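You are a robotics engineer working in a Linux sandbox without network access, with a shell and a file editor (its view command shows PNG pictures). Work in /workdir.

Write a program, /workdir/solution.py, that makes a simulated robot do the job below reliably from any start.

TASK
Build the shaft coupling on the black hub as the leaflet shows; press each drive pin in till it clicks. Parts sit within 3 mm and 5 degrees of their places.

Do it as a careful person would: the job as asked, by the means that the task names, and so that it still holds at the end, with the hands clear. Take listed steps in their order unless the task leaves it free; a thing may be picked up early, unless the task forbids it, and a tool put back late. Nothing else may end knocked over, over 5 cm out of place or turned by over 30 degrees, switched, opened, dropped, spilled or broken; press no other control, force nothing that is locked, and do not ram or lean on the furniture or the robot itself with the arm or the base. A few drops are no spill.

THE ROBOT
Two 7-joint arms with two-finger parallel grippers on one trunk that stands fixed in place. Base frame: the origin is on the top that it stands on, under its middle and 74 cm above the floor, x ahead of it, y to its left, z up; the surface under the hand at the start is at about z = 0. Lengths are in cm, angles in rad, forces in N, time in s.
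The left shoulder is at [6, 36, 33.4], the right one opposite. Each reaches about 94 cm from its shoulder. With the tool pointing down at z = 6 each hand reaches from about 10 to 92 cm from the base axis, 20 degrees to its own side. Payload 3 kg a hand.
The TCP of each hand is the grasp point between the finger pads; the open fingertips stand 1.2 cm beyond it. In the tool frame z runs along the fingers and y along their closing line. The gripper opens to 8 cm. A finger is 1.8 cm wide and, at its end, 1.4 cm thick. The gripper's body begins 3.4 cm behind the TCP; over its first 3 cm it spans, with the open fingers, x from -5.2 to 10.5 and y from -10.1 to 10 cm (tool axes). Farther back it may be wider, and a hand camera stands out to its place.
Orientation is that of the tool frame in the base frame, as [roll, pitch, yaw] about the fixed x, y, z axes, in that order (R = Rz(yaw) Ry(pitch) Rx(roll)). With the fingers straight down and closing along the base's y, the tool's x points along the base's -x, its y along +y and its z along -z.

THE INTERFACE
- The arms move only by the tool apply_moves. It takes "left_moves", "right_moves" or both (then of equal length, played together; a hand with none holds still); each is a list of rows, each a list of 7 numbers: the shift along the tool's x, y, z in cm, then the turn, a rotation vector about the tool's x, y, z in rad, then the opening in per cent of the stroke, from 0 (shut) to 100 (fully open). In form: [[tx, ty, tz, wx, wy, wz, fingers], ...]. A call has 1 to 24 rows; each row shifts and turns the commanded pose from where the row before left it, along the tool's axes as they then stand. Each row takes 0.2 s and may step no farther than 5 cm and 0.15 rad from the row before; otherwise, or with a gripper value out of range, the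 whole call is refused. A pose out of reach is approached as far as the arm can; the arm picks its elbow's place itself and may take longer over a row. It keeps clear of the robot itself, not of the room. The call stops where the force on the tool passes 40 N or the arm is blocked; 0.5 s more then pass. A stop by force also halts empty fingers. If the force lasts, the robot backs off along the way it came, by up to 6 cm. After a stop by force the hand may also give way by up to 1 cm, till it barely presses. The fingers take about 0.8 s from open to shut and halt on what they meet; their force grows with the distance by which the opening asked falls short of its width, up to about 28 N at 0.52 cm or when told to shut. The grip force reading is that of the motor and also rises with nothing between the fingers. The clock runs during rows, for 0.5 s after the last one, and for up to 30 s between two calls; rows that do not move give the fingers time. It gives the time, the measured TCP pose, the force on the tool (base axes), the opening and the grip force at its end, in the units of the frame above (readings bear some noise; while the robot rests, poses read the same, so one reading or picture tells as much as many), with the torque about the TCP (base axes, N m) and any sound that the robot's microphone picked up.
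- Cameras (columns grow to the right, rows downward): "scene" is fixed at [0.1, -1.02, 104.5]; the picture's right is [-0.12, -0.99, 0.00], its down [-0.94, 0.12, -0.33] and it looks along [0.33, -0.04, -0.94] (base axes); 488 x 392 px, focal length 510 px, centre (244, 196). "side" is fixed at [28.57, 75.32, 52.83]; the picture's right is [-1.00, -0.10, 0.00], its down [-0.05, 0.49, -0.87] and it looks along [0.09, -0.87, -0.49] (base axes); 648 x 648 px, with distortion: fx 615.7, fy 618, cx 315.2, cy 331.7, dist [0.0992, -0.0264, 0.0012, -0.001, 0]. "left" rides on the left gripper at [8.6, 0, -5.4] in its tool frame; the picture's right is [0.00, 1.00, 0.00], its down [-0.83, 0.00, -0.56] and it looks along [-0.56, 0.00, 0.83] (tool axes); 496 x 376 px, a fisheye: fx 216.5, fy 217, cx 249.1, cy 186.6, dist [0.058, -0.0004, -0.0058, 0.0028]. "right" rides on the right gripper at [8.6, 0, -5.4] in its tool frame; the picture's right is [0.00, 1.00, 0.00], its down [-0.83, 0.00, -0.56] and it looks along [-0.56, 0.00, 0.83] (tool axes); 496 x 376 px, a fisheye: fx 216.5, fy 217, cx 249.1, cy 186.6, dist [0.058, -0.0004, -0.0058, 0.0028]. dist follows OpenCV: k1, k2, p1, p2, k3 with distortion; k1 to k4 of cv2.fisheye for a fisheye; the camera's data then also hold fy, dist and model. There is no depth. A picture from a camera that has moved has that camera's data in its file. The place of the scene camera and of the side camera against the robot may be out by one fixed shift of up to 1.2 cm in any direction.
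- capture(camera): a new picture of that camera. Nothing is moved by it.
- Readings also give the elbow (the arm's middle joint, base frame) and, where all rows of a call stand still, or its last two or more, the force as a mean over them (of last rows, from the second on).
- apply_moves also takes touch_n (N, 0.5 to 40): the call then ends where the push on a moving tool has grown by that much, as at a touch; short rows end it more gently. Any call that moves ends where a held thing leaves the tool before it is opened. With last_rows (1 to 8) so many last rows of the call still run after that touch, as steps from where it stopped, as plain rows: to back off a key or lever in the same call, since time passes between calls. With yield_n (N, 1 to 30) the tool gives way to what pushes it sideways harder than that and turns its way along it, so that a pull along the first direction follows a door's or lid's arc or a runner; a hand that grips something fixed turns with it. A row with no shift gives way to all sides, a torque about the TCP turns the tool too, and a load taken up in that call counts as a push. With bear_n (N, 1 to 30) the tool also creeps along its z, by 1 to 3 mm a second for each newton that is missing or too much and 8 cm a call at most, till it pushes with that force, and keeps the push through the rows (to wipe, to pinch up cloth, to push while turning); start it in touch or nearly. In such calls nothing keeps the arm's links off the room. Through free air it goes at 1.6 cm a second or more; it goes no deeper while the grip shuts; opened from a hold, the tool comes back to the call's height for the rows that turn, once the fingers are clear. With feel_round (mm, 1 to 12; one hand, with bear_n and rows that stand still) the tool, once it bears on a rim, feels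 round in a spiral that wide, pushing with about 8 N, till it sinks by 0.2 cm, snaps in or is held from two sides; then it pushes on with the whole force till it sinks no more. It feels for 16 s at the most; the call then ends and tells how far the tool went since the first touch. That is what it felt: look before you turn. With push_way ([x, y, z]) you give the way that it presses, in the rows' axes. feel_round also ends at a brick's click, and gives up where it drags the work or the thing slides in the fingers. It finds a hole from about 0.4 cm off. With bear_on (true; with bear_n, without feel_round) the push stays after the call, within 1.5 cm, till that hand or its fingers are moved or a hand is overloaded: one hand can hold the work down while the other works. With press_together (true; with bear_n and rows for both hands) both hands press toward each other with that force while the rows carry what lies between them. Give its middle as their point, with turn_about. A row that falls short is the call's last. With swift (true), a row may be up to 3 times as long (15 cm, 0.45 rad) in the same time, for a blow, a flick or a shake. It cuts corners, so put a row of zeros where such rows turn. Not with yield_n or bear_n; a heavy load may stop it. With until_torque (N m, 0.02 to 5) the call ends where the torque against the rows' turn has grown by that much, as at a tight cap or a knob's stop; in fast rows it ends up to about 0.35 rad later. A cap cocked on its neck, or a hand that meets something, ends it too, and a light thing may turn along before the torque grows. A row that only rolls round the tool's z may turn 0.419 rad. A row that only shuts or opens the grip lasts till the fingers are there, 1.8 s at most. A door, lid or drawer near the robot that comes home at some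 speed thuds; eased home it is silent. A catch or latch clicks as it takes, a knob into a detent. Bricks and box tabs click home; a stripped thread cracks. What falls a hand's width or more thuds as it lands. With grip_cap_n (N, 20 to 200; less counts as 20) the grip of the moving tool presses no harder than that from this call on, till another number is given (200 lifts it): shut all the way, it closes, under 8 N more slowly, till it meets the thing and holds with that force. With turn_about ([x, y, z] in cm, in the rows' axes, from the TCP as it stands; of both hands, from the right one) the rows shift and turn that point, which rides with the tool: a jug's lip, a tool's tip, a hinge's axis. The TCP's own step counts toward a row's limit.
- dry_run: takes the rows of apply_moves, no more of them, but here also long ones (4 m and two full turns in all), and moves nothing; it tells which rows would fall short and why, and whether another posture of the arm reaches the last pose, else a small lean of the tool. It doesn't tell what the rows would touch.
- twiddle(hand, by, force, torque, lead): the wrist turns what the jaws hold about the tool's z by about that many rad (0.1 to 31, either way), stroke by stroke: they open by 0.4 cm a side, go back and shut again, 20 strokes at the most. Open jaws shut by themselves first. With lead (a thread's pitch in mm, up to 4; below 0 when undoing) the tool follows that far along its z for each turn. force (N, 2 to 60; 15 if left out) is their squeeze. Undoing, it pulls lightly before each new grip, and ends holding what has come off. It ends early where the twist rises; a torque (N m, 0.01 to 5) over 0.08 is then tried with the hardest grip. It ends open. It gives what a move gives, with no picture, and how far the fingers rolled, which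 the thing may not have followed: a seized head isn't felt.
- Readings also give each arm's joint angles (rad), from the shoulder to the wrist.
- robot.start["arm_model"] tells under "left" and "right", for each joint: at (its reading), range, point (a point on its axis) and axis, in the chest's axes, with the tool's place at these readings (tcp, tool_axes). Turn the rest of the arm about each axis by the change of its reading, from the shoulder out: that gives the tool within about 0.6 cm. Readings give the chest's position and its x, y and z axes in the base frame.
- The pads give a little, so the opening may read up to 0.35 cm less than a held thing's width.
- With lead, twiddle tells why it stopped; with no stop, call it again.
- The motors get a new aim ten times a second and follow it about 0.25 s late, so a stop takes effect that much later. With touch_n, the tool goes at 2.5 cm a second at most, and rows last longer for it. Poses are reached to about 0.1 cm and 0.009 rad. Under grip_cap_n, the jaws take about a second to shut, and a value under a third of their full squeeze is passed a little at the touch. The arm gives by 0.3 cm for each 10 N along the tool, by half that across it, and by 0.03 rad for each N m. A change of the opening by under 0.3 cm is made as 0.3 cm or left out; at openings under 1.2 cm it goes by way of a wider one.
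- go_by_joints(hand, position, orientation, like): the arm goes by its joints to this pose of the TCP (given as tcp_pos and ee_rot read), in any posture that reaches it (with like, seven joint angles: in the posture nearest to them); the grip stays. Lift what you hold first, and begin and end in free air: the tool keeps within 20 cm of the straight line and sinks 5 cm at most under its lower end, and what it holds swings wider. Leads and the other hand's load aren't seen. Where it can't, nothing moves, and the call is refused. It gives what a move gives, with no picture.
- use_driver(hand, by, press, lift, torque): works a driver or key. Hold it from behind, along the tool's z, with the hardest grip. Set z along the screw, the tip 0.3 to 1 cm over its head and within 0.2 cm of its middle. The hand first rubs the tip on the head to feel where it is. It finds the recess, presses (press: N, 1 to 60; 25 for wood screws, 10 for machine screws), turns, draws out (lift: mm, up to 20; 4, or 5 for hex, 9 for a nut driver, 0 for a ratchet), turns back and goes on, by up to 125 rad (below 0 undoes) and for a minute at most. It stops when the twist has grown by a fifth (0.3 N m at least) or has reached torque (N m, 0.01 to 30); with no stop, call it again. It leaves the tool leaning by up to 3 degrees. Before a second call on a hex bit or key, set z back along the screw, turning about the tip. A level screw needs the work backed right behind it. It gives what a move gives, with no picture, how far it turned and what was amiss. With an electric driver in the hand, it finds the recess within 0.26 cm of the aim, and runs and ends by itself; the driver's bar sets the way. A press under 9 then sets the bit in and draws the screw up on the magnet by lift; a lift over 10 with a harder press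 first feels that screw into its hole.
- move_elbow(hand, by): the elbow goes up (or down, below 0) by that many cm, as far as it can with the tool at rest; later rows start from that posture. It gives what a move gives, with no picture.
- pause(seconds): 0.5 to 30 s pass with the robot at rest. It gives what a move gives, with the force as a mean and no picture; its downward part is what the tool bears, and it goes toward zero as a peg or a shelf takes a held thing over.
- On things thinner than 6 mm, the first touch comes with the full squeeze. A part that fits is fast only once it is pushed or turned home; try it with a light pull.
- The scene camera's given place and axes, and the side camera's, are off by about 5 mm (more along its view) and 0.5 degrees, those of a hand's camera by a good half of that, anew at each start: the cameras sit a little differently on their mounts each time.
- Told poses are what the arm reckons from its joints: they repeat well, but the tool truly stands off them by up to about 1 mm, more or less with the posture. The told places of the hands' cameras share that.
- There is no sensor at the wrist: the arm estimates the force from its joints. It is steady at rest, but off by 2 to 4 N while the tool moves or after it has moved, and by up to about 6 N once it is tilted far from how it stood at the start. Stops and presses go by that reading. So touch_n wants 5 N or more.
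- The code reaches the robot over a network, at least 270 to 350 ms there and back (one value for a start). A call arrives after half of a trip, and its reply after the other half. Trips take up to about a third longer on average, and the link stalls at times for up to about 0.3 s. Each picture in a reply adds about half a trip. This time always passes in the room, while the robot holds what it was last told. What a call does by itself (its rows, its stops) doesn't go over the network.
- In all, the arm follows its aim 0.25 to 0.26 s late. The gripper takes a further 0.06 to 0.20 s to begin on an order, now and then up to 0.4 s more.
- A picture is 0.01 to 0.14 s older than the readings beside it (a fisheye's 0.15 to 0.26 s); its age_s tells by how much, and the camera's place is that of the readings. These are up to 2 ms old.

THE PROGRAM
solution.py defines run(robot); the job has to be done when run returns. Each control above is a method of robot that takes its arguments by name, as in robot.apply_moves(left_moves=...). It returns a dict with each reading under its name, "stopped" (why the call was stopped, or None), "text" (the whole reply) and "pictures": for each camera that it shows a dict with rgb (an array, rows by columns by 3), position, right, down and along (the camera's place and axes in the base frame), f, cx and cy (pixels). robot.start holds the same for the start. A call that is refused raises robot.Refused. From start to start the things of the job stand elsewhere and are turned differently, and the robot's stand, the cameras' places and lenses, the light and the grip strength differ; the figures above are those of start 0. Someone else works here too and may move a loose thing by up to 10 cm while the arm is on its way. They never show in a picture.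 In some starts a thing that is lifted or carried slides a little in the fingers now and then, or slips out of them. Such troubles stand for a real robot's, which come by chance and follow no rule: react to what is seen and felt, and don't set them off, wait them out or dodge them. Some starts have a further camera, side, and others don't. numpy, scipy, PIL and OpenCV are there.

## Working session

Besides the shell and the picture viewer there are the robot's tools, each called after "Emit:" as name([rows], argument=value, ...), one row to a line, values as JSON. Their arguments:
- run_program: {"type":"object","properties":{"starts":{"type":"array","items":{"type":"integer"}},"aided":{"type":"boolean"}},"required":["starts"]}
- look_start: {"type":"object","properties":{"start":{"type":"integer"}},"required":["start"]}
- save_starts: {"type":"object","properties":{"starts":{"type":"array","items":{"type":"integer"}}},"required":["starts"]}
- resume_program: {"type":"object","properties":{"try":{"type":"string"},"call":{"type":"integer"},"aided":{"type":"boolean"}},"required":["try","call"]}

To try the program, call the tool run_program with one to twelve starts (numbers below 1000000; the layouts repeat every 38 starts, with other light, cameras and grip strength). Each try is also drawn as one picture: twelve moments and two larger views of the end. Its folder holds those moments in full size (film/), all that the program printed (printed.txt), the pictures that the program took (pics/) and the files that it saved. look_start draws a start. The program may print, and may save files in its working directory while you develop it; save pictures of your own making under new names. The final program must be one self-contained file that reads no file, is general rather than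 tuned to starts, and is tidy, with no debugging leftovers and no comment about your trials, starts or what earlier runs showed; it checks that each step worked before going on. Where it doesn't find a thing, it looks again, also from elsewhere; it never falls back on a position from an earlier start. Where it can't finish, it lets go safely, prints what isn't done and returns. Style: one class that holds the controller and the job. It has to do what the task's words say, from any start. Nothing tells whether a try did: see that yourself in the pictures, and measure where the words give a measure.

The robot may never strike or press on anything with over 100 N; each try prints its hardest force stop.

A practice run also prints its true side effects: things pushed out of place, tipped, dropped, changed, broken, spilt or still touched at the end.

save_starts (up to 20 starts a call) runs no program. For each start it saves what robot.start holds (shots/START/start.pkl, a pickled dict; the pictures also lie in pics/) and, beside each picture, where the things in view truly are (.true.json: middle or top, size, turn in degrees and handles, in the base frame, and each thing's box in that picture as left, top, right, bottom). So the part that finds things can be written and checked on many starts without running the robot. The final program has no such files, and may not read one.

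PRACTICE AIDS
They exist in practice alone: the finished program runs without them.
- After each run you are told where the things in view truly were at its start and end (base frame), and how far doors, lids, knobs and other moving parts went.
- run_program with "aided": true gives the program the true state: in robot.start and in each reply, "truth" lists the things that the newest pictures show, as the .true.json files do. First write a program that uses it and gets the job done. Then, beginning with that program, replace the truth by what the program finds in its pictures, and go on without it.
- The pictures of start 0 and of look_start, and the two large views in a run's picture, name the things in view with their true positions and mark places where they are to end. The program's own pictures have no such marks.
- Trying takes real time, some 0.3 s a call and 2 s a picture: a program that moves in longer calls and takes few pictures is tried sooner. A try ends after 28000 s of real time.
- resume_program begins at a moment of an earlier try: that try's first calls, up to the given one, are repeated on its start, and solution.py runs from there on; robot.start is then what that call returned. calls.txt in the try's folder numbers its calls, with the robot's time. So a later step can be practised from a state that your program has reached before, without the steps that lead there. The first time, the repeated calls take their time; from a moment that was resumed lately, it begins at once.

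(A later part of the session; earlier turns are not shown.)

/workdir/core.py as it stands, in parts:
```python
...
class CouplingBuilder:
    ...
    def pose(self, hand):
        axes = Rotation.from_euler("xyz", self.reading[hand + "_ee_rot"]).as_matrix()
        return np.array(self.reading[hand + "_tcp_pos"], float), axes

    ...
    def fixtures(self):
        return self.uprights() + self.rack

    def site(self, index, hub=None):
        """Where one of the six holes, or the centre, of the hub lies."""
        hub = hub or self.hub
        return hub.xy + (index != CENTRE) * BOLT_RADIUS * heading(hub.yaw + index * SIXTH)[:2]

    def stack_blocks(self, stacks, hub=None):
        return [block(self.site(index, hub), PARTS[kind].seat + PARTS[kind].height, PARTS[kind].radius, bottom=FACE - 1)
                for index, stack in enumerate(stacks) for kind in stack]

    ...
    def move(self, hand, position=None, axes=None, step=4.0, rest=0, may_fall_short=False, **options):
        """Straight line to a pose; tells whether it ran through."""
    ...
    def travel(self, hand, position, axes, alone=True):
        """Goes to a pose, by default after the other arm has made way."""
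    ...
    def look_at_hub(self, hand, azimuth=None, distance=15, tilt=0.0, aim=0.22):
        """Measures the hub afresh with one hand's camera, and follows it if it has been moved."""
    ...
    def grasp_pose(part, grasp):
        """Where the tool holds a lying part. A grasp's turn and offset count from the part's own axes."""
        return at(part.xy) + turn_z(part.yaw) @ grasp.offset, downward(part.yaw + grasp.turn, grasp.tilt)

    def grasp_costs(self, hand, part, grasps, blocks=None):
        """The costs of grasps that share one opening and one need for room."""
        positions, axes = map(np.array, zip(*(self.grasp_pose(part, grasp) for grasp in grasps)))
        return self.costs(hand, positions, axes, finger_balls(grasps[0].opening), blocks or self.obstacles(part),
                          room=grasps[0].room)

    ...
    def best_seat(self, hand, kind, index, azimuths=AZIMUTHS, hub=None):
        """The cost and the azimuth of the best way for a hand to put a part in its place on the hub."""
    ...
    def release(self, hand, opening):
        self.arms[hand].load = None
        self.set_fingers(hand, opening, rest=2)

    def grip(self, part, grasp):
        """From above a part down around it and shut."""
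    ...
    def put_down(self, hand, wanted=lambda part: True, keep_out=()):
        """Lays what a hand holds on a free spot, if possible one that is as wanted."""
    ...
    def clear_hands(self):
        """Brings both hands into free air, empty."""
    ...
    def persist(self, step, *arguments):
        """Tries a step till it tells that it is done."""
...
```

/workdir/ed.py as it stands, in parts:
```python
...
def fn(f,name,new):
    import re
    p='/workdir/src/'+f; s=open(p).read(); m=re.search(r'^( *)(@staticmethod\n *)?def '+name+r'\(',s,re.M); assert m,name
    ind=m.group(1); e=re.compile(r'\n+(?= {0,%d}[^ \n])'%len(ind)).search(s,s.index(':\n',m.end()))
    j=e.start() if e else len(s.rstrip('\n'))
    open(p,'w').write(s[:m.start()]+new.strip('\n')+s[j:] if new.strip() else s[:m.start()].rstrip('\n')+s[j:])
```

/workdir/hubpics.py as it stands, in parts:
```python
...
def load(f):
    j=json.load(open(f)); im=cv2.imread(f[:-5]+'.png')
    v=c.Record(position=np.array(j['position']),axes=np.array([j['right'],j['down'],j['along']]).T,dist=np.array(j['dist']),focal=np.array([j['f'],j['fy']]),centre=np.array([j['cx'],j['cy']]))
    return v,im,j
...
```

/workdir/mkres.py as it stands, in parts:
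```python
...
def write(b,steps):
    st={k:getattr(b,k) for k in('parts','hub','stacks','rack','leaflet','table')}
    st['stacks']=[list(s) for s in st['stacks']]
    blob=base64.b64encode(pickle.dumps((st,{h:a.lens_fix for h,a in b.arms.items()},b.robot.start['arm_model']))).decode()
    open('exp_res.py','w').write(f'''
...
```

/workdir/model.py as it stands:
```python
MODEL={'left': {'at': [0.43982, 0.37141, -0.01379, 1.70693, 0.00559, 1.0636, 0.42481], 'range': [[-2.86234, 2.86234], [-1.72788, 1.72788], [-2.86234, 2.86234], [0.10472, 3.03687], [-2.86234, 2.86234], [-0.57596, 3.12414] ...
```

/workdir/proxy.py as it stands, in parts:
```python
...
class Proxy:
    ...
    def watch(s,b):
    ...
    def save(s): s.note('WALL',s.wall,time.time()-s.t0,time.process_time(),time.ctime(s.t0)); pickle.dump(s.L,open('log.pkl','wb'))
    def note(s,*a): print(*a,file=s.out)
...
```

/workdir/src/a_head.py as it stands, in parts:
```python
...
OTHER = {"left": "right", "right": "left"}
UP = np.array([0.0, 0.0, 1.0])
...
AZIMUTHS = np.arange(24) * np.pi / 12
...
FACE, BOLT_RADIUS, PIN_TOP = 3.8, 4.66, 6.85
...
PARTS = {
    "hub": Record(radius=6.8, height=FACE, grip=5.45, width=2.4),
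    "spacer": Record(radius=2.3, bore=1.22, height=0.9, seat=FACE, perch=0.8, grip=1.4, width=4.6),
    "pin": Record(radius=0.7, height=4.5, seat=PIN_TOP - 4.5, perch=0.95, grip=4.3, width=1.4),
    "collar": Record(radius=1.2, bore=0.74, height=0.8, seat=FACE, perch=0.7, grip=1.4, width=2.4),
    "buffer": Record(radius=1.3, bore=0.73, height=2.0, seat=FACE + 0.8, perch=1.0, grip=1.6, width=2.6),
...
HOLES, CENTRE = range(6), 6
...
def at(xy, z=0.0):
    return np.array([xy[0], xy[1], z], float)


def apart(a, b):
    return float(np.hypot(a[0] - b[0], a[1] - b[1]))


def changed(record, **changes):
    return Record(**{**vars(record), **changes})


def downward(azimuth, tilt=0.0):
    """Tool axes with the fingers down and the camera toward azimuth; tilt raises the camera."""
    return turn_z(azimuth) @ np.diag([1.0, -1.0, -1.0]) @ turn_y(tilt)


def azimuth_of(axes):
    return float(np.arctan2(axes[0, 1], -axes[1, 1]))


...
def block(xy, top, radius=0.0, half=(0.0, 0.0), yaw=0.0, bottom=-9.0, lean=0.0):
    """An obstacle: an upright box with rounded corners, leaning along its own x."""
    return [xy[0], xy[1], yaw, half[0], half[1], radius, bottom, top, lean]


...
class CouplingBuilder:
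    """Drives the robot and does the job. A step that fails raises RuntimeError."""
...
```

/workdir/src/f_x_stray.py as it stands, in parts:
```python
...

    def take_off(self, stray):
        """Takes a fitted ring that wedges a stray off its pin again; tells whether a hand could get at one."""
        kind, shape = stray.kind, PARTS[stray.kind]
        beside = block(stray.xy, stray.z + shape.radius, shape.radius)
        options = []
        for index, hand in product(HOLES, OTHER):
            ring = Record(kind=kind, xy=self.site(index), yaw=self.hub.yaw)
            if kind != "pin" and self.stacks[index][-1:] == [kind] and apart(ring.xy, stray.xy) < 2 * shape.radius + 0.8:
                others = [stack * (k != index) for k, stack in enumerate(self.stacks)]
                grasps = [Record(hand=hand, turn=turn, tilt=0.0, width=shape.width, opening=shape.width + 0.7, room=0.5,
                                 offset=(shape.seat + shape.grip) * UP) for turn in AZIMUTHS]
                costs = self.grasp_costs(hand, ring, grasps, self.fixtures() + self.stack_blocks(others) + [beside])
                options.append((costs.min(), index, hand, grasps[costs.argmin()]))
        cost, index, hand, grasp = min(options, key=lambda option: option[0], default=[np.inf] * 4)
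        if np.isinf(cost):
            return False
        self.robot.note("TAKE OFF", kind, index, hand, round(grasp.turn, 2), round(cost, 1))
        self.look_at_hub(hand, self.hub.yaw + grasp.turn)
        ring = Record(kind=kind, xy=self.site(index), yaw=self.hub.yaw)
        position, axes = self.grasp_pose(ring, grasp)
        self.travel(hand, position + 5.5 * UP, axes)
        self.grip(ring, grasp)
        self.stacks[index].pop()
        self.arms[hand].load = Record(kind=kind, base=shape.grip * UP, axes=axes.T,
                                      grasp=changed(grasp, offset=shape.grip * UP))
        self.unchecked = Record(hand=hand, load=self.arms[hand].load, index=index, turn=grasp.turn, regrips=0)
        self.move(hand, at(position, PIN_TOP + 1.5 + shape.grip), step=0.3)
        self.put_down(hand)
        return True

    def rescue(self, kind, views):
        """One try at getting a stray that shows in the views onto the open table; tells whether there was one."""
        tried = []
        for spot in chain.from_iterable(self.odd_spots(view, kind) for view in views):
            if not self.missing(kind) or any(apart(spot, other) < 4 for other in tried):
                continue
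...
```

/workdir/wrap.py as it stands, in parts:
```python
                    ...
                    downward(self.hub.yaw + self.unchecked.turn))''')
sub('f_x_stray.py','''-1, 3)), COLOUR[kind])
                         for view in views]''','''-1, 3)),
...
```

```bash
cd /workdir; python3 - <<'E'
from ed import *
fn('f_x_stray.py','take_off','''
    def take_off(self, stray):
        """Takes a fitted ring that wedges a stray off its pin again; tells whether a hand could get at one."""
        kind, shape = stray.kind, PARTS[stray.kind]
        beside = block(stray.xy, stray.z + shape.radius, shape.radius)
        wedging = [index for index in HOLES if kind != "pin" and self.stacks[index][-1:] == [kind]
                   and apart(self.site(index), stray.xy) < 2 * shape.radius + 0.8]
        options = []
        for index, hand in product(wedging, OTHER):
            others = self.stack_blocks([stack * (site != index) for site, stack in enumerate(self.stacks)])
            grasps = [Record(hand=hand, turn=turn, tilt=0.0, width=shape.width, opening=shape.width + 0.7, room=0.5,
                             offset=(shape.seat + shape.grip) * UP) for turn in AZIMUTHS]
            costs = self.grasp_costs(hand, changed(self.hub, xy=self.site(index)), grasps,
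                                     self.fixtures() + others + [beside])
            options += [(cost, index, grasp) for cost, grasp in zip(costs, grasps) if np.isfinite(cost)]
        if not options:
            return False
        _, index, grasp = min(options, key=lambda option: option[0])
        hand = grasp.hand
        self.robot.note("TAKE OFF", kind, index, hand, round(grasp.turn, 2))
        self.look_at_hub(hand, self.hub.yaw + grasp.turn)
        ring = Record(kind=kind, xy=self.site(index), yaw=self.hub.yaw)
        position, axes = self.grasp_pose(ring, grasp)
        self.travel(hand, position + 5.5 * UP, axes)
        self.grip(ring, grasp)
        self.stacks[index].pop()
        self.arms[hand].load = Record(kind=kind, base=shape.grip * UP, axes=axes.T,
                                      grasp=changed(grasp, offset=shape.grip * UP))
        self.unchecked = Record(hand=hand, load=self.arms[hand].load, index=index, turn=grasp.turn, regrips=0)
        if not self.move(hand, at(position, PIN_TOP + 1.5 + shape.grip), step=0.3):
            raise RuntimeError(f"the {kind} does not come off its pin")
        self.unchecked = None
        self.put_down(hand)
        return True
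''')
E
python3 - <<'E'
import pickle,numpy as np
st,fix=pickle.load(open('/workdir/034_start168.pkl','rb'))
L=lambda a:np.round(np.array(a,float),4).tolist()
open('/workdir/exp_res2.py','w').write(f'''
def run(robot):
    robot=Proxy(robot); robot.start=dict(robot.start); robot.start.setdefault('arm_model',MODEL)
    b=CouplingBuilder(robot); robot.watch(b)
    try: go(robot,b)
    except Exception: robot.note(traceback.format_exc()); print(traceback.format_exc()[-600:])
    robot.save()
def go(robot,b):
    b.rack={L(st['rack'])}; b.leaflet={L(st['leaflet'])}; b.table=np.array({L(st['table'])})
    b.arms['left'].lens_fix=np.array({L(fix['left'])}); b.arms['right'].lens_fix=np.array({L(fix['right'])})
    b.hub=Record(kind='hub',xy=np.array([31.87,-2.93]),yaw=np.radians(-31.8),rise=0.,fit=1,range=20)
    b.stacks=[['pin','collar'][:k] for k in (2,2,2,2,1,1)]+[['spacer']]
    h='right'; arm=b.arms[h]; arm.opening=0; p,R=b.pose(h)
    arm.load=Record(kind='collar',base=1.4*UP,axes=R.T,grasp=Record(hand=h,turn=0.,tilt=0.,width=2.4,opening=3.9,room=.5,offset=1.4*UP))
    b.unchecked=Record(hand=h,load=arm.load,index=4,turn=azimuth_of(R)-b.hub.yaw,regrips=0)
    way=(b.hub.xy-b.site(4))/BOLT_RADIUS
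    b.move(h,at(b.site(4)+1.15*way,8.5),step=.5); b.release(h,3.0)
    robot.note('== dropped collar')
    b.persist(b.fit,'collar',4); b.persist(b.fit,'collar',5); robot.note('== collars',b.stacks)
    for i in (0,1): b.persist(b.fit,'buffer',i)
    seat=b.seat; sg=b.stray_grasp
    def drop(hand,index):
        b.seat=seat; c,az=b.best_seat(hand,'buffer',2); b.look_at_hub(hand,az)
        xy=b.site(2)+2.1*(b.site(1)-b.site(2))/BOLT_RADIUS+0.5*(b.hub.xy-b.site(2))/BOLT_RADIUS
        b.unchecked=Record(hand=hand,load=b.arms[hand].load,index=2,turn=az-b.hub.yaw,regrips=0)
        b.travel(hand,at(xy,10),downward(az)); b.move(hand,at(xy,8.7),step=.3); b.release(hand,3.4); robot.note('== dropped buffer')
        def none(s): b.stray_grasp=sg; robot.note('WOULD',bool(sg(s))); return None
        b.stray_grasp=none
    b.seat=drop
    b.persist(b.fit,'buffer',2); robot.note('== buffers',b.stacks); print(b.stacks)
    b.clear_hands()
''')
E
./build.sh proxy.py model.py exp_res2.py; python3 -c "import solution"
```

```text
(no output)
```

Emit:
resume_program(try="034_start168", call=330, aided=true)

```text
start 168: the program ran to its end; ended at 1667 s after 418 calls; force stops 0; side effects: none; picture: runs/037_start168/film.png
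truly, at the start (base frame, cm): driving hub middle [32.0, -3.0, 2.7], turned -90.0 degrees; brass collar middle [54.4, 26.4, 0.4], turned -165.0 degrees; rubber buffer middle [33.5, -13.1, 1.0], turned 70.0 degrees; brass collar middle [42.6, 11.4, 0.4], turned 130.0 degrees; rubber buffer middle [18.5, -15.0, 1.0], turned -165.0 degrees; brass collar middle [57.1, 20.3, 0.4], turned -106.0 degrees; rubber buffer middle [43.6, -11.3, 1.0], turned -81.0 degrees; brass collar middle [47.8, 3.6, 0.4], turned -3.0 degrees; rubber buffer middle [25.3, -27.3, 1.0], turned 106.0 degrees; brass collar middle [60.4, 28.9, 0.4], turned -15.0 degrees; rubber buffer middle [27.6, 7.6, 1.0], turned 62.0 degrees; brass collar middle [52.3, -2.1, 0.4], turned 142.0 degrees; rubber buffer middle [17.6, -22.5, 1.0], turned 102.0 degrees; nylon spacer middle [51.0, 10.2, 0.5], turned -175.0 degrees; driven hub middle [41.2, -30.4, 2.3], turned -61.0 degrees; drive pin middle [26.9, 18.2, 0.7], turned 116.0 degrees
truly, at the end (base frame, cm): driving hub middle [32.3, -3.7, 2.7], turned -85.0 degrees; brass collar middle [30.4, -6.5, 4.2], turned 100.0 degrees; rubber buffer middle [33.5, -13.1, 1.0], turned 70.0 degrees; brass collar middle [36.1, -1.0, 4.2], turned 134.0 degrees; rubber buffer middle [18.5, -15.0, 1.0], turned -165.0 degrees; brass collar middle [28.1, -1.7, 4.2], turned 78.0 degrees; rubber buffer middle [43.6, -11.3, 1.0], turned -81.0 degrees; brass collar middle [36.5, -5.6, 4.2], turned 121.0 degrees; rubber buffer middle [25.3, -27.3, 1.0], turned 106.0 degrees; brass collar middle [60.4, 28.9, 0.4], turned -15.0 degrees; rubber buffer middle [27.6, 7.6, 1.0], turned 62.0 degrees; brass collar middle [31.9, 1.0, 4.2], turned -124.0 degrees; rubber buffer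 middle [17.6, -22.5, 1.0], turned 102.0 degrees; nylon spacer middle [32.3, -3.6, 4.3], turned -50.0 degrees; driven hub middle [41.2, -30.4, 2.3], turned -61.0 degrees; drive pin middle [31.9, 1.0, 4.7], turned 117.0 degrees
Trouble: the right hand has not got hold of the collar
Trouble: the left hand has not got hold of the stray collar
Trouble: the left hand has not got hold of the stray collar
Trouble: the left hand has not got hold of the stray collar
Trouble: the left hand has not got hold of the stray collar
Trouble: the right hand has not got hold of the stray collar
Trouble: the right hand has not got hold of the stray collar
Trouble: the left hand has not got hold of the stray collar
Trouble: the left hand has not got hold of the stray collar
Trouble: the left hand has not got hold of the stray collar
Trouble: the left hand has not got hold of the stray collar
Trouble: the left hand has not got hold of the stray collar
Trouble: the left hand has not got hold of the stray collar
Trouble: the right hand has not got hold of the stray collar
Trouble: the left hand has not got hold of the stray collar
Trouble: the right hand has not got hold of the stray collar
Trouble: the right hand has not got hold of the stray collar
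Trouble: the left hand has not got hold of the stray collar
Traceback (most recent call last):
  File "solution.py", line 1740, in run
    try: go(robot,b)
         ~~^^^^^^^^^
  File "solution.py", line 1754, in go
    b.persist(b.fit,'collar',4); b.persist(b.fit,'collar',5); robot.note('== collars',b.stacks)
    ~~~~~~~~~^^^^^^^^^^^^^^^^^^
  File "solution.py", line 1647, in persist
    raise RuntimeError(f"{step.__name__} fails time after time")
RuntimeError: fit fails time after time
```

```bash
cd /workdir; grep -nE "LOCATE|TROUBLE|PRESS|SHOWS|==|DRAG|TAKE|lay_right/(lower|set_f)" runs/037_start168/out.txt | cut -c1-230 | head -90
```

```text
3:== dropped collar
12:PRESS collar False 1.28
14:SHOWS collar 4 False 1.28 [([0.92, 0.7, 5.0], 90)]
23:TROUBLE the right hand has not got hold of the collar
32:PRESS collar False -0.81
34:SHOWS collar 4 False -0.81 [([1.51, 0.13, 5.0], 90)]
48:LOCATE collar [29.5 -5.2  2.5] 0.66 705 [29.43 -5.14  4.88] True [([-0.03, -0.06, 5.0], 90)]
50:41 836.8 go/persist/fit/find_lost/rescue/lay_right/lower/move l [28.7, -5.35, 7.35] F [-0.5, -0.1, 2.1] w 3.33 0.1 
51:42 839.4 go/persist/fit/find_lost/rescue/lay_right/lower/move l [29.19, -5.2, 5.84] F [-0.7, -1.8, 0.6] w 3.33 0.2 
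52:43 841.3 go/persist/fit/find_lost/rescue/lay_right/set_fingers/move l [29.18, -5.2, 5.84] F [-0.7, -1.7, 0.8] w 1.85 0.1 
56:TROUBLE the left hand has not got hold of the stray collar
72:LOCATE collar [29.8 -4.9  2.5] 0.65 662 [29.75 -5.07  4.86] True [([-0.05, -0.03, 5.0], 90)]
74:63 885.4 go/persist/fit/find_lost/rescue/lay_right/lower/move l [28.93, -5.09, 7.61] F [-2.1, -0.4, -1.6] w 3.33 0.1 
75:64 888.0 go/persist/fit/find_lost/rescue/lay_right/lower/move l [29.4, -5.08, 6.14] F [-1.7, -0.4, -0.5] w 3.33 0.1 
76:65 889.9 go/persist/fit/find_lost/rescue/lay_right/set_fingers/move l [29.39, -5.07, 6.14] F [-1.7, -0.4, -0.6] w 1.85 0.1 
80:TROUBLE the left hand has not got hold of the stray collar
96:LOCATE collar [29.6 -5.1  2.5] 0.64 651 [29.75 -5.07  4.84] True [([-0.05, -0.03, 5.0], 90)]
98:85 934.9 go/persist/fit/find_lost/rescue/lay_right/lower/move l [28.88, -5.09, 7.6] F [-0.3, -1.4, -0.8] w 3.33 0.0 
99:86 937.5 go/persist/fit/find_lost/rescue/lay_right/lower/move l [29.4, -5.09, 6.16] F [0.1, 0.0, -0.6] w 3.33 0.0 
100:87 939.4 go/persist/fit/find_lost/rescue/lay_right/set_fingers/move l [29.4, -5.07, 6.14] F [0.2, 0.1, -0.7] w 1.85 0.1 
104:TROUBLE the left hand has not got hold of the stray collar
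120:LOCATE collar [29.6 -5.1  2.5] 0.64 655 [29.77 -5.06  4.86] True [([-0.07, -0.04, 5.0], 90)]
122:107 983.8 go/persist/fit/find_lost/rescue/lay_right/lower/move l [28.09, -5.49, 7.47] F [-1.1, -0.8, 0.6] w 4.25 0.1 
123:108 986.4 go/persist/fit/find_lost/rescue/lay_right/lower/move l [28.85, -5.34, 6.18] F [0.6, 0.1, 1.9] w 4.25 0.2 
124:109 988.3 go/persist/fit/find_lost/rescue/lay_right/set_fingers/move l [28.84, -5.33, 6.19] F [0.6, 0.6, 1.8] w 1.85 0.1 
128:TROUBLE the left hand has not got hold of the stray collar
144:LOCATE collar [29.7 -5.2  2.5] 0.65 661 [29.79 -5.13  4.85] True [([-0.09, -0.07, 5.0], 90)]
147:130 1038.0 go/persist/fit/find_lost/rescue/lay_right/lower/move r [28.97, -5.11, 7.6] F [0.9, -1.0, 1.2] w 3.29 0.2 
148:131 1040.7 go/persist/fit/find_lost/rescue/lay_right/lower/move r [29.35, -5.15, 6.08] F [0.1, -0.3, 1.1] w 3.29 0.1 
149:132 1042.5 go/persist/fit/find_lost/rescue/lay_right/set_fingers/move r [29.35, -5.14, 6.09] F [0.0, -0.4, 1.0] w 1.81 0.1 
153:TROUBLE the right hand has not got hold of the stray collar
168:LOCATE collar [29.7 -5.2  2.5] 0.64 652 [29.79 -5.13  4.84] True [([-0.09, -0.07, 5.0], 90)]
171:152 1088.3 go/persist/fit/find_lost/rescue/lay_right/lower/move r [28.9, -5.16, 7.55] F [1.2, -1.6, -0.3] w 3.29 0.0 
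172:153 1090.9 go/persist/fit/find_lost/rescue/lay_right/lower/move r [29.37, -5.15, 6.09] F [0.3, 0.8, 0.9] w 3.29 0.0 
173:154 1092.8 go/persist/fit/find_lost/rescue/lay_right/set_fingers/move r [29.38, -5.15, 6.1] F [0.3, 0.8, 0.9] w 1.81 0.1 
177:TROUBLE the right hand has not got hold of the stray collar
192:LOCATE collar [29.7 -5.2  2.5] 0.64 658 [29.8  -5.12  4.85] True [([-0.1, -0.08, 5.0], 90)]
194:173 1132.9 go/persist/fit/find_lost/rescue/lay_right/lower/move l [28.06, -5.12, 7.5] F [0.5, -1.2, 0.2] w 3.33 0.2 
195:174 1135.6 go/persist/fit/find_lost/rescue/lay_right/lower/move l [28.91, -5.12, 6.21] F [-0.1, -2.4, 0.9] w 3.33 0.1 
196:175 1137.4 go/persist/fit/find_lost/rescue/lay_right/set_fingers/move l [28.89, -5.14, 6.2] F [-0.3, -2.6, 0.9] w 1.85 0.1 
200:TROUBLE the left hand has not got hold of the stray collar
216:LOCATE collar [29.7 -5.1  2.5] 0.65 661 [29.79 -5.11  4.86] True [([-0.09, -0.09, 5.0], 90)]
217:DRAG collar [29.79 -5.11] 5.26 [-0. -1.  0.] 0.0 0.0 left
239:LOCATE collar [29.7 -5.9  2.5] 0.41 829 [29.76 -6.13  4.61] True [([-0.06, -0.07, 4.2], 0)]
241:216 1229.8 go/persist/fit/find_lost/rescue/lay_right/lower/move l [28.95, -6.26, 7.33] F [-0.1, -1.7, 0.3] w 4.25 0.1 
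242:217 1232.4 go/persist/fit/find_lost/rescue/lay_right/lower/move l [29.42, -6.22, 5.84] F [-1.3, -0.4, -0.8] w 4.25 0.1 
243:218 1234.5 go/persist/fit/find_lost/rescue/lay_right/set_fingers/move l [29.54, -6.14, 5.93] F [2.5, 2.3, 1.0] w 1.85 1.1 
247:TROUBLE the left hand has not got hold of the stray collar
263:LOCATE collar [29.9 -6.   2.5] 0.42 857 [29.97 -6.    4.58] True [([-0.07, -0.1, 4.2], 0)]
265:238 1277.4 go/persist/fit/find_lost/rescue/lay_right/lower/move l [28.24, -6.49, 7.23] F [-1.2, -2.7, 3.1] w 4.25 0.1 
266:239 1280.0 go/persist/fit/find_lost/rescue/lay_right/lower/move l [29.08, -6.28, 6.0] F [1.2, -0.6, 1.7] w 4.25 0.0 
267:240 1281.8 go/persist/fit/find_lost/rescue/lay_right/set_fingers/move l [29.09, -6.22, 5.99] F [1.8, 1.9, 2.9] w 1.89 1.8 
271:TROUBLE the left hand has not got hold of the stray collar
287:LOCATE collar [30.1 -6.3  2.5] 0.41 799 [30.12 -6.19  4.62] True [([-0.02, -0.01, 4.2], 0)]
289:260 1324.3 go/persist/fit/find_lost/rescue/lay_right/lower/move l [30.75, -7.81, 7.21] F [0.9, -0.7, -4.2] w 4.25 0.3 
290:261 1327.0 go/persist/fit/find_lost/rescue/lay_right/lower/move l [30.47, -7.07, 6.03] F [-1.9, -2.9, -3.1] w 4.25 1.2 
291:262 1329.0 go/persist/fit/find_lost/rescue/lay_right/set_fingers/move l [30.43, -7.08, 5.97] F [-2.7, -2.6, -2.4] w 1.78 1.3 
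295:TROUBLE the left hand has not got hold of the stray collar
311:LOCATE collar [30.4 -6.6  2.5] 0.41 774 [30.37 -6.52  4.59] True [([-0.07, -0.08, 4.2], 0)]
313:282 1371.7 go/persist/fit/find_lost/rescue/lay_right/lower/move l [30.66, -7.38, 7.33] F [1.8, -2.5, -1.3] w 4.14 0.7 
314:283 1374.4 go/persist/fit/find_lost/rescue/lay_right/lower/move l [30.49, -7.3, 6.5] F [0.6, -5.1, -4.4] w 4.18 1.7 stopped in row 9 (left hand): the force on the tool changed by as much as was asked; the commanded pose now li
315:284 1376.4 go/persist/fit/find_lost/rescue/lay_right/set_fingers/move l [30.49, -7.22, 6.54] F [-1.0, -5.2, -3.5] w 1.81 1.2 
319:TROUBLE the left hand has not got hold of the stray collar
335:LOCATE collar [30.2 -6.4  2.5] 0.41 771 [30.36 -6.31  4.58] True [([-0.06, 0.01, 4.2], 0)]
337:304 1422.5 go/persist/fit/find_lost/rescue/lay_right/lower/move l [30.71, -7.09, 7.29] F [1.2, -0.6, -1.7] w 4.18 0.0 
338:305 1425.3 go/persist/fit/find_lost/rescue/lay_right/lower/move l [30.48, -6.91, 6.14] F [0.1, -4.8, -5.2] w 4.22 1.5 stopped in row 9 (left hand): the force on the tool changed by as much as was asked; the commanded pose now 
339:306 1427.7 go/persist/fit/find_lost/rescue/lay_right/set_fingers/move l [30.57, -6.92, 6.27] F [-0.5, -4.6, -3.5] w 1.85 1.8 
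343:TROUBLE the left hand has not got hold of the stray collar
359:LOCATE collar [30.4 -6.2  2.5] 0.41 760 [30.37 -6.16  4.57] True [([-0.07, -0.04, 4.2], 0)]
362:327 1475.9 go/persist/fit/find_lost/rescue/lay_right/lower/move r [31.21, -7.72, 7.16] F [-1.2, -0.9, 1.6] w 4.22 0.0 
363:328 1478.6 go/persist/fit/find_lost/rescue/lay_right/lower/move r [30.82, -6.98, 5.96] F [0.8, 0.4, 2.3] w 4.22 0.3 
364:329 1480.6 go/persist/fit/find_lost/rescue/lay_right/set_fingers/move r [30.82, -6.99, 5.96] F [0.9, 0.2, 1.5] w 1.81 0.0 
368:TROUBLE the right hand has not got hold of the stray collar
383:LOCATE collar [30.4 -6.6  2.5] 0.41 799 [30.49 -6.46  4.6 ] True [([0.01, -0.04, 4.2], 0)]
385:348 1518.3 go/persist/fit/find_lost/rescue/lay_right/lower/move l [30.94, -9.2, 8.87] F [1.2, -0.3, -3.7] w 4.22 0.1 stopped in row 7 (left hand): the force on the tool changed by as much as was asked; the commanded pose now l
386:349 1520.3 go/persist/fit/find_lost/rescue/lay_right/set_fingers/move l [30.88, -9.28, 8.85] F [2.1, -0.1, -4.7] w 1.81 0.3 
390:TROUBLE the left hand has not got hold of the stray collar
406:LOCATE collar [30.6 -6.5  2.5] 0.41 792 [30.5  -6.47  4.61] True [([-0.0, -0.03, 4.2], 0)]
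409:370 1567.0 go/persist/fit/find_lost/rescue/lay_right/lower/move r [30.82, -7.26, 7.35] F [-0.3, -1.5, 1.4] w 4.22 0.1 
410:371 1569.3 go/persist/fit/find_lost/rescue/lay_right/lower/move r [30.78, -7.17, 6.58] F [1.4, -4.3, 1.4] w 4.22 0.5 stopped in row 7 (right hand): the force on the tool changed by as much as was asked; the commanded pose now 
411:372 1571.3 go/persist/fit/find_lost/rescue/lay_right/set_fingers/move r [30.71, -7.21, 6.53] F [-1.1, -5.8, 0.4] w 1.85 1.7 
415:TROUBLE the right hand has not got hold of the stray collar
430:LOCATE collar [30.4 -6.6  2.5] 0.41 789 [30.49 -6.46  4.58] True [([0.01, -0.04, 4.2], 0)]
433:392 1617.1 go/persist/fit/find_lost/rescue/lay_right/lower/move r [30.8, -7.24, 7.3] F [-0.4, -1.1, 1.0] w 4.22 0.0 
434:393 1619.5 go/persist/fit/find_lost/rescue/lay_right/lower/move r [30.74, -7.09, 6.42] F [0.1, -2.4, 1.1] w 4.22 0.5 stopped in row 8 (right hand): the force on the tool changed by as much as was asked; the commanded pose now 
435:394 1621.3 go/persist/fit/find_lost/rescue/lay_right/set_fingers/move r [30.69, -7.15, 6.39] F [-0.1, -4.8, -1.2] w 1.85 1.9 
439:TROUBLE the right hand has not got hold of the stray collar
454:LOCATE collar [30.6 -6.6  2.5] 0.41 776 [30.53 -6.45  4.57] True [([-0.03, -0.05, 4.2], 0)]
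456:413 1657.8 go/persist/fit/find_lost/rescue/lay_right/lower/move l [31.57, -7.86, 7.15] F [1.4, -2.7, -3.4] w 3.33 0.1 
457:414 1660.8 go/persist/fit/find_lost/rescue/lay_right/lower/move l [31.11, -7.25, 6.1] F [-0.2, -2.1, -0.7] w 3.33 0.1 stopped in row 9 (left hand): the force on the tool changed by as much as was asked; the commanded pose now 
```

View /workdir/runs/037_start168/film.png

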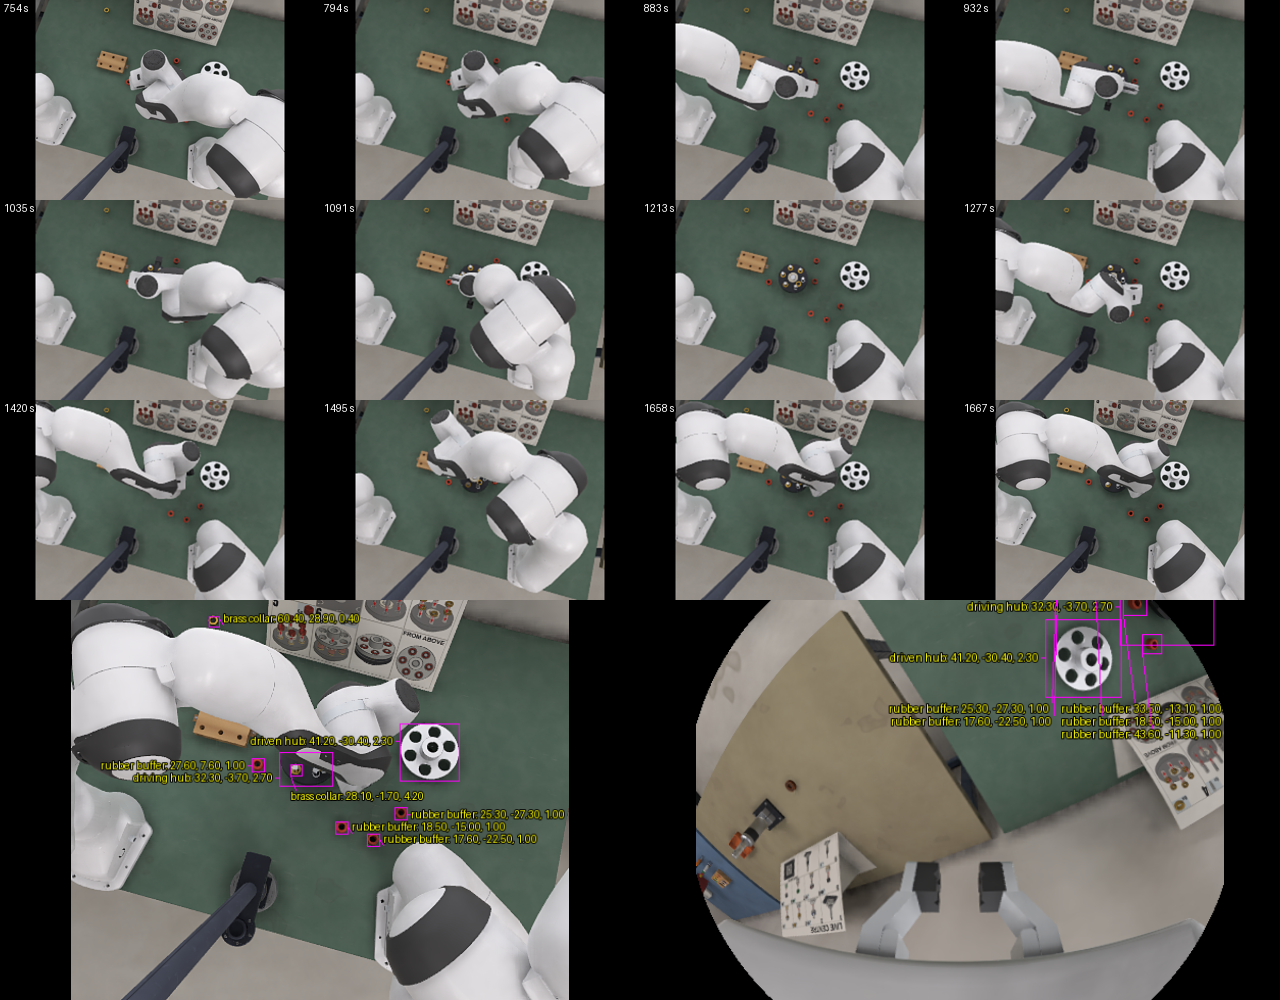

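```bash
cd /workdir; python3 hubpics.py 037_start168 31.9 -3 25 66 a; python3 hubpics.py 037_start168 31.9 -3 200 240 b; sed -n 217,230p runs/037_start168/out.txt | cut -c1-200
```

```text
DRAG collar [29.79 -5.11] 5.26 [-0. -1.  0.] 0.0 0.0 left
194 1179.5 go/persist/fit/find_lost/rescue/drag/travel/follow l [29.79, -5.12, 11.93] F [0.5, -0.9, -0.9] w 1.85 0.1 [ 1.   0.2  0.   2.5 -0.   0.5  1.1] 
195 1180.8 go/persist/fit/find_lost/rescue/drag/set_fingers/move l [29.8, -5.13, 11.94] F [0.5, -1.0, -0.9] w 0.0 24.6 
196 1183.3 go/persist/fit/find_lost/rescue/drag/lower/move l [29.8, -5.09, 7.99] F [-0.9, -0.7, -1.8] w 0.0 24.4 
197 1185.5 go/persist/fit/find_lost/rescue/drag/lower/move l [29.8, -5.11, 7.3] F [-0.8, -2.0, -0.7] w 0.0 24.3 stopped in row 6 (left hand): the force on the tool changed by as much as was asked; the
198 1186.6 go/persist/fit/find_lost/rescue/drag/move l [29.8, -5.11, 7.3] F [-1.1, -1.2, 1.6] w 0.0 23.7 
199 1191.4 go/persist/fit/find_lost/rescue/drag/move l [29.81, -11.13, 7.11] F [0.5, 0.2, -3.4] w 0.0 24.2 
200 1192.9 go/persist/fit/find_lost/rescue/drag/withdraw/move l [29.82, -11.06, 10.56] F [-0.3, -1.4, -2.0] w 0.0 24.4 
201 1196.9 go/persist/fit/find_lost/sweep/look_at/park/travel/follow l [38.0, 58.01, 44.01] F [0.2, -2.7, -2.4] w 0.0 24.5 [-0.6 -0.5 -0.   2.3 -0.   1.4 -0.1] 
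202 1199.8 go/persist/fit/find_lost/sweep/look_at/travel/follow r [34.09, -9.94, 18.82] F [0.6, 0.4, 1.1] w 1.81 0.0 [0.5 0.  0.2 2.4 0.2 1.2 0.3] 
203 go/persist/fit/find_lost/sweep/look_at/look right PIC
204 1203.4 go/persist/fit/find_lost/sweep/look_at/travel/follow r [34.16, 0.9, 18.87] F [1.2, -0.3, 0.9] w 1.81 0.1 [ 1.   0.3 -0.1  2.1 -0.   1.4 -0.1] 
205 go/persist/fit/find_lost/sweep/look_at/look right PIC
206 1206.3 go/persist/fit/find_lost/rescue/look_round/look_at/travel/follow r [33.54, 0.63, 12.13] F [-0.3, -0.9, 1.0] w 1.81 0.1 [ 1.   0.3 -0.1  2.2 -0.   1.  -0.1] Traceback (most recent call last):
  File "/workdir/hubpics.py", line 22, in <module>
    cv2.imwrite('v/'+(sys.argv[6] if len(sys.argv)>6 else 'a')+'.png',np.vstack([np.hstack(ims[i:i+5]) for i in range(0,len(ims),5)]))
                                                                      ~~~~~~~~~^^^^^^^^^^^^^^^^^^^^^^^^^^^^^^^^^^^^^^^^^^^^^^^^^^^^^^
    return _nx.concatenate(arrs, 0, dtype=dtype, casting=casting)
           ~~~~~~~~~~~~~~~^^^^^^^^^^^^^^^^^^^^^^^^^^^^^^^^^^^^^^^
ValueError: need at least one array to concatenate
Traceback (most recent call last):
  File "/workdir/hubpics.py", line 22, in <module>
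    cv2.imwrite('v/'+(sys.argv[6] if len(sys.argv)>6 else 'a')+'.png',np.vstack([np.hstack(ims[i:i+5]) for i in range(0,len(ims),5)]))
                                                                      ~~~~~~~~~^^^^^^^^^^^^^^^^^^^^^^^^^^^^^^^^^^^^^^^^^^^^^^^^^^^^^^
ValueError: need at least one array to concatenate
```

View /workdir/v/a.png

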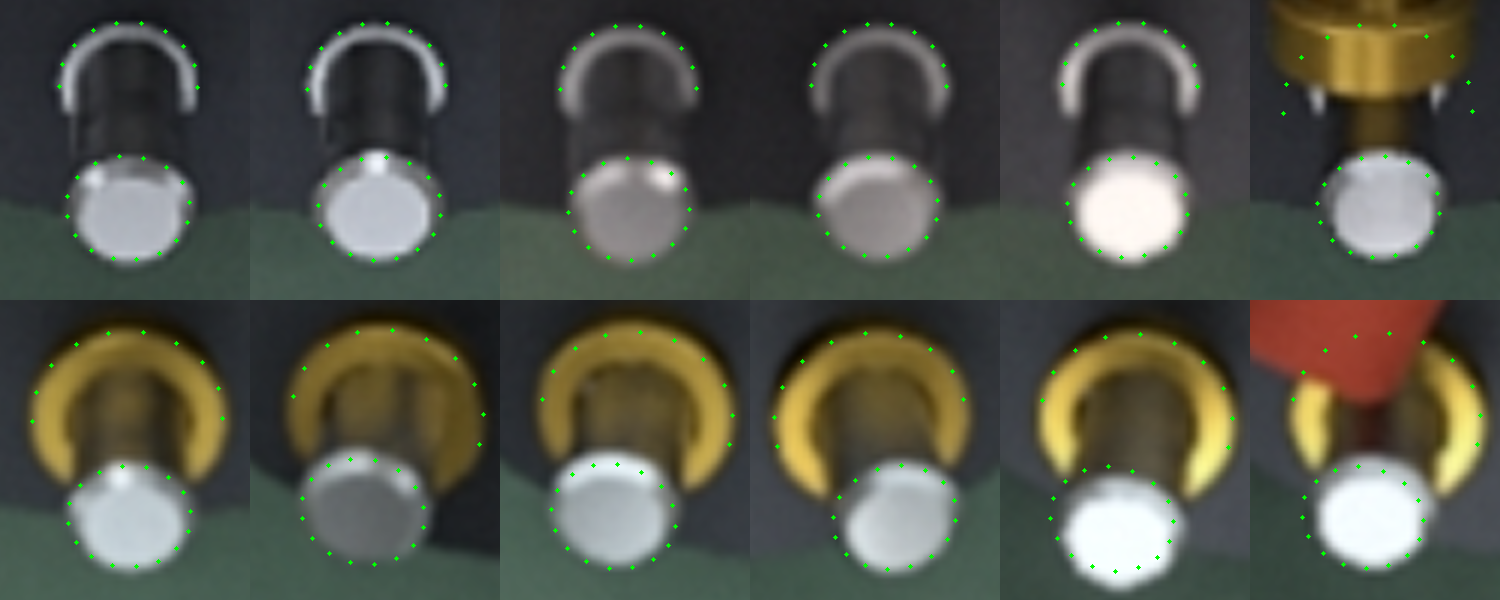

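View /workdir/v/b.png

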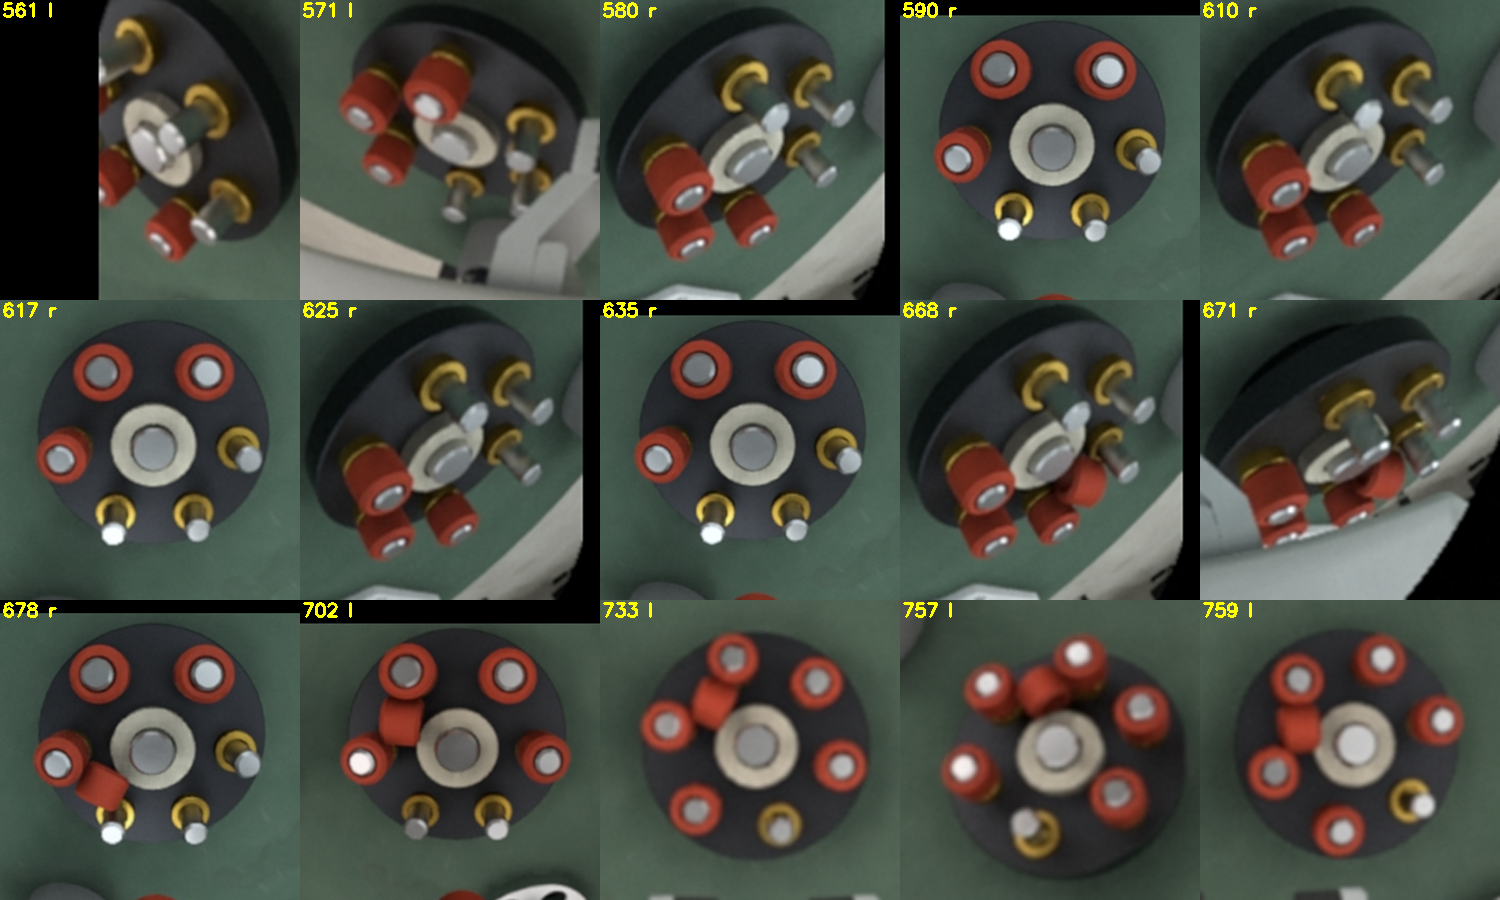

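```bash
cd /workdir; ls runs/037_start168/pics | head -5; python3 hubpics.py 037_start168 31.9 -3 355 396 a; python3 hubpics.py 037_start168 31.9 -3 530 570 b; python3 - <<'E'
import cv2,numpy as np
a,b=cv2.imread('v/a.png'),cv2.imread('v/b.png'); cv2.imwrite('v/a.png',np.vstack([a[:600],b[:600]]))
E
```

```text
383_right.json
383_right.png
398_right.json
398_right.png
406_right.json
```

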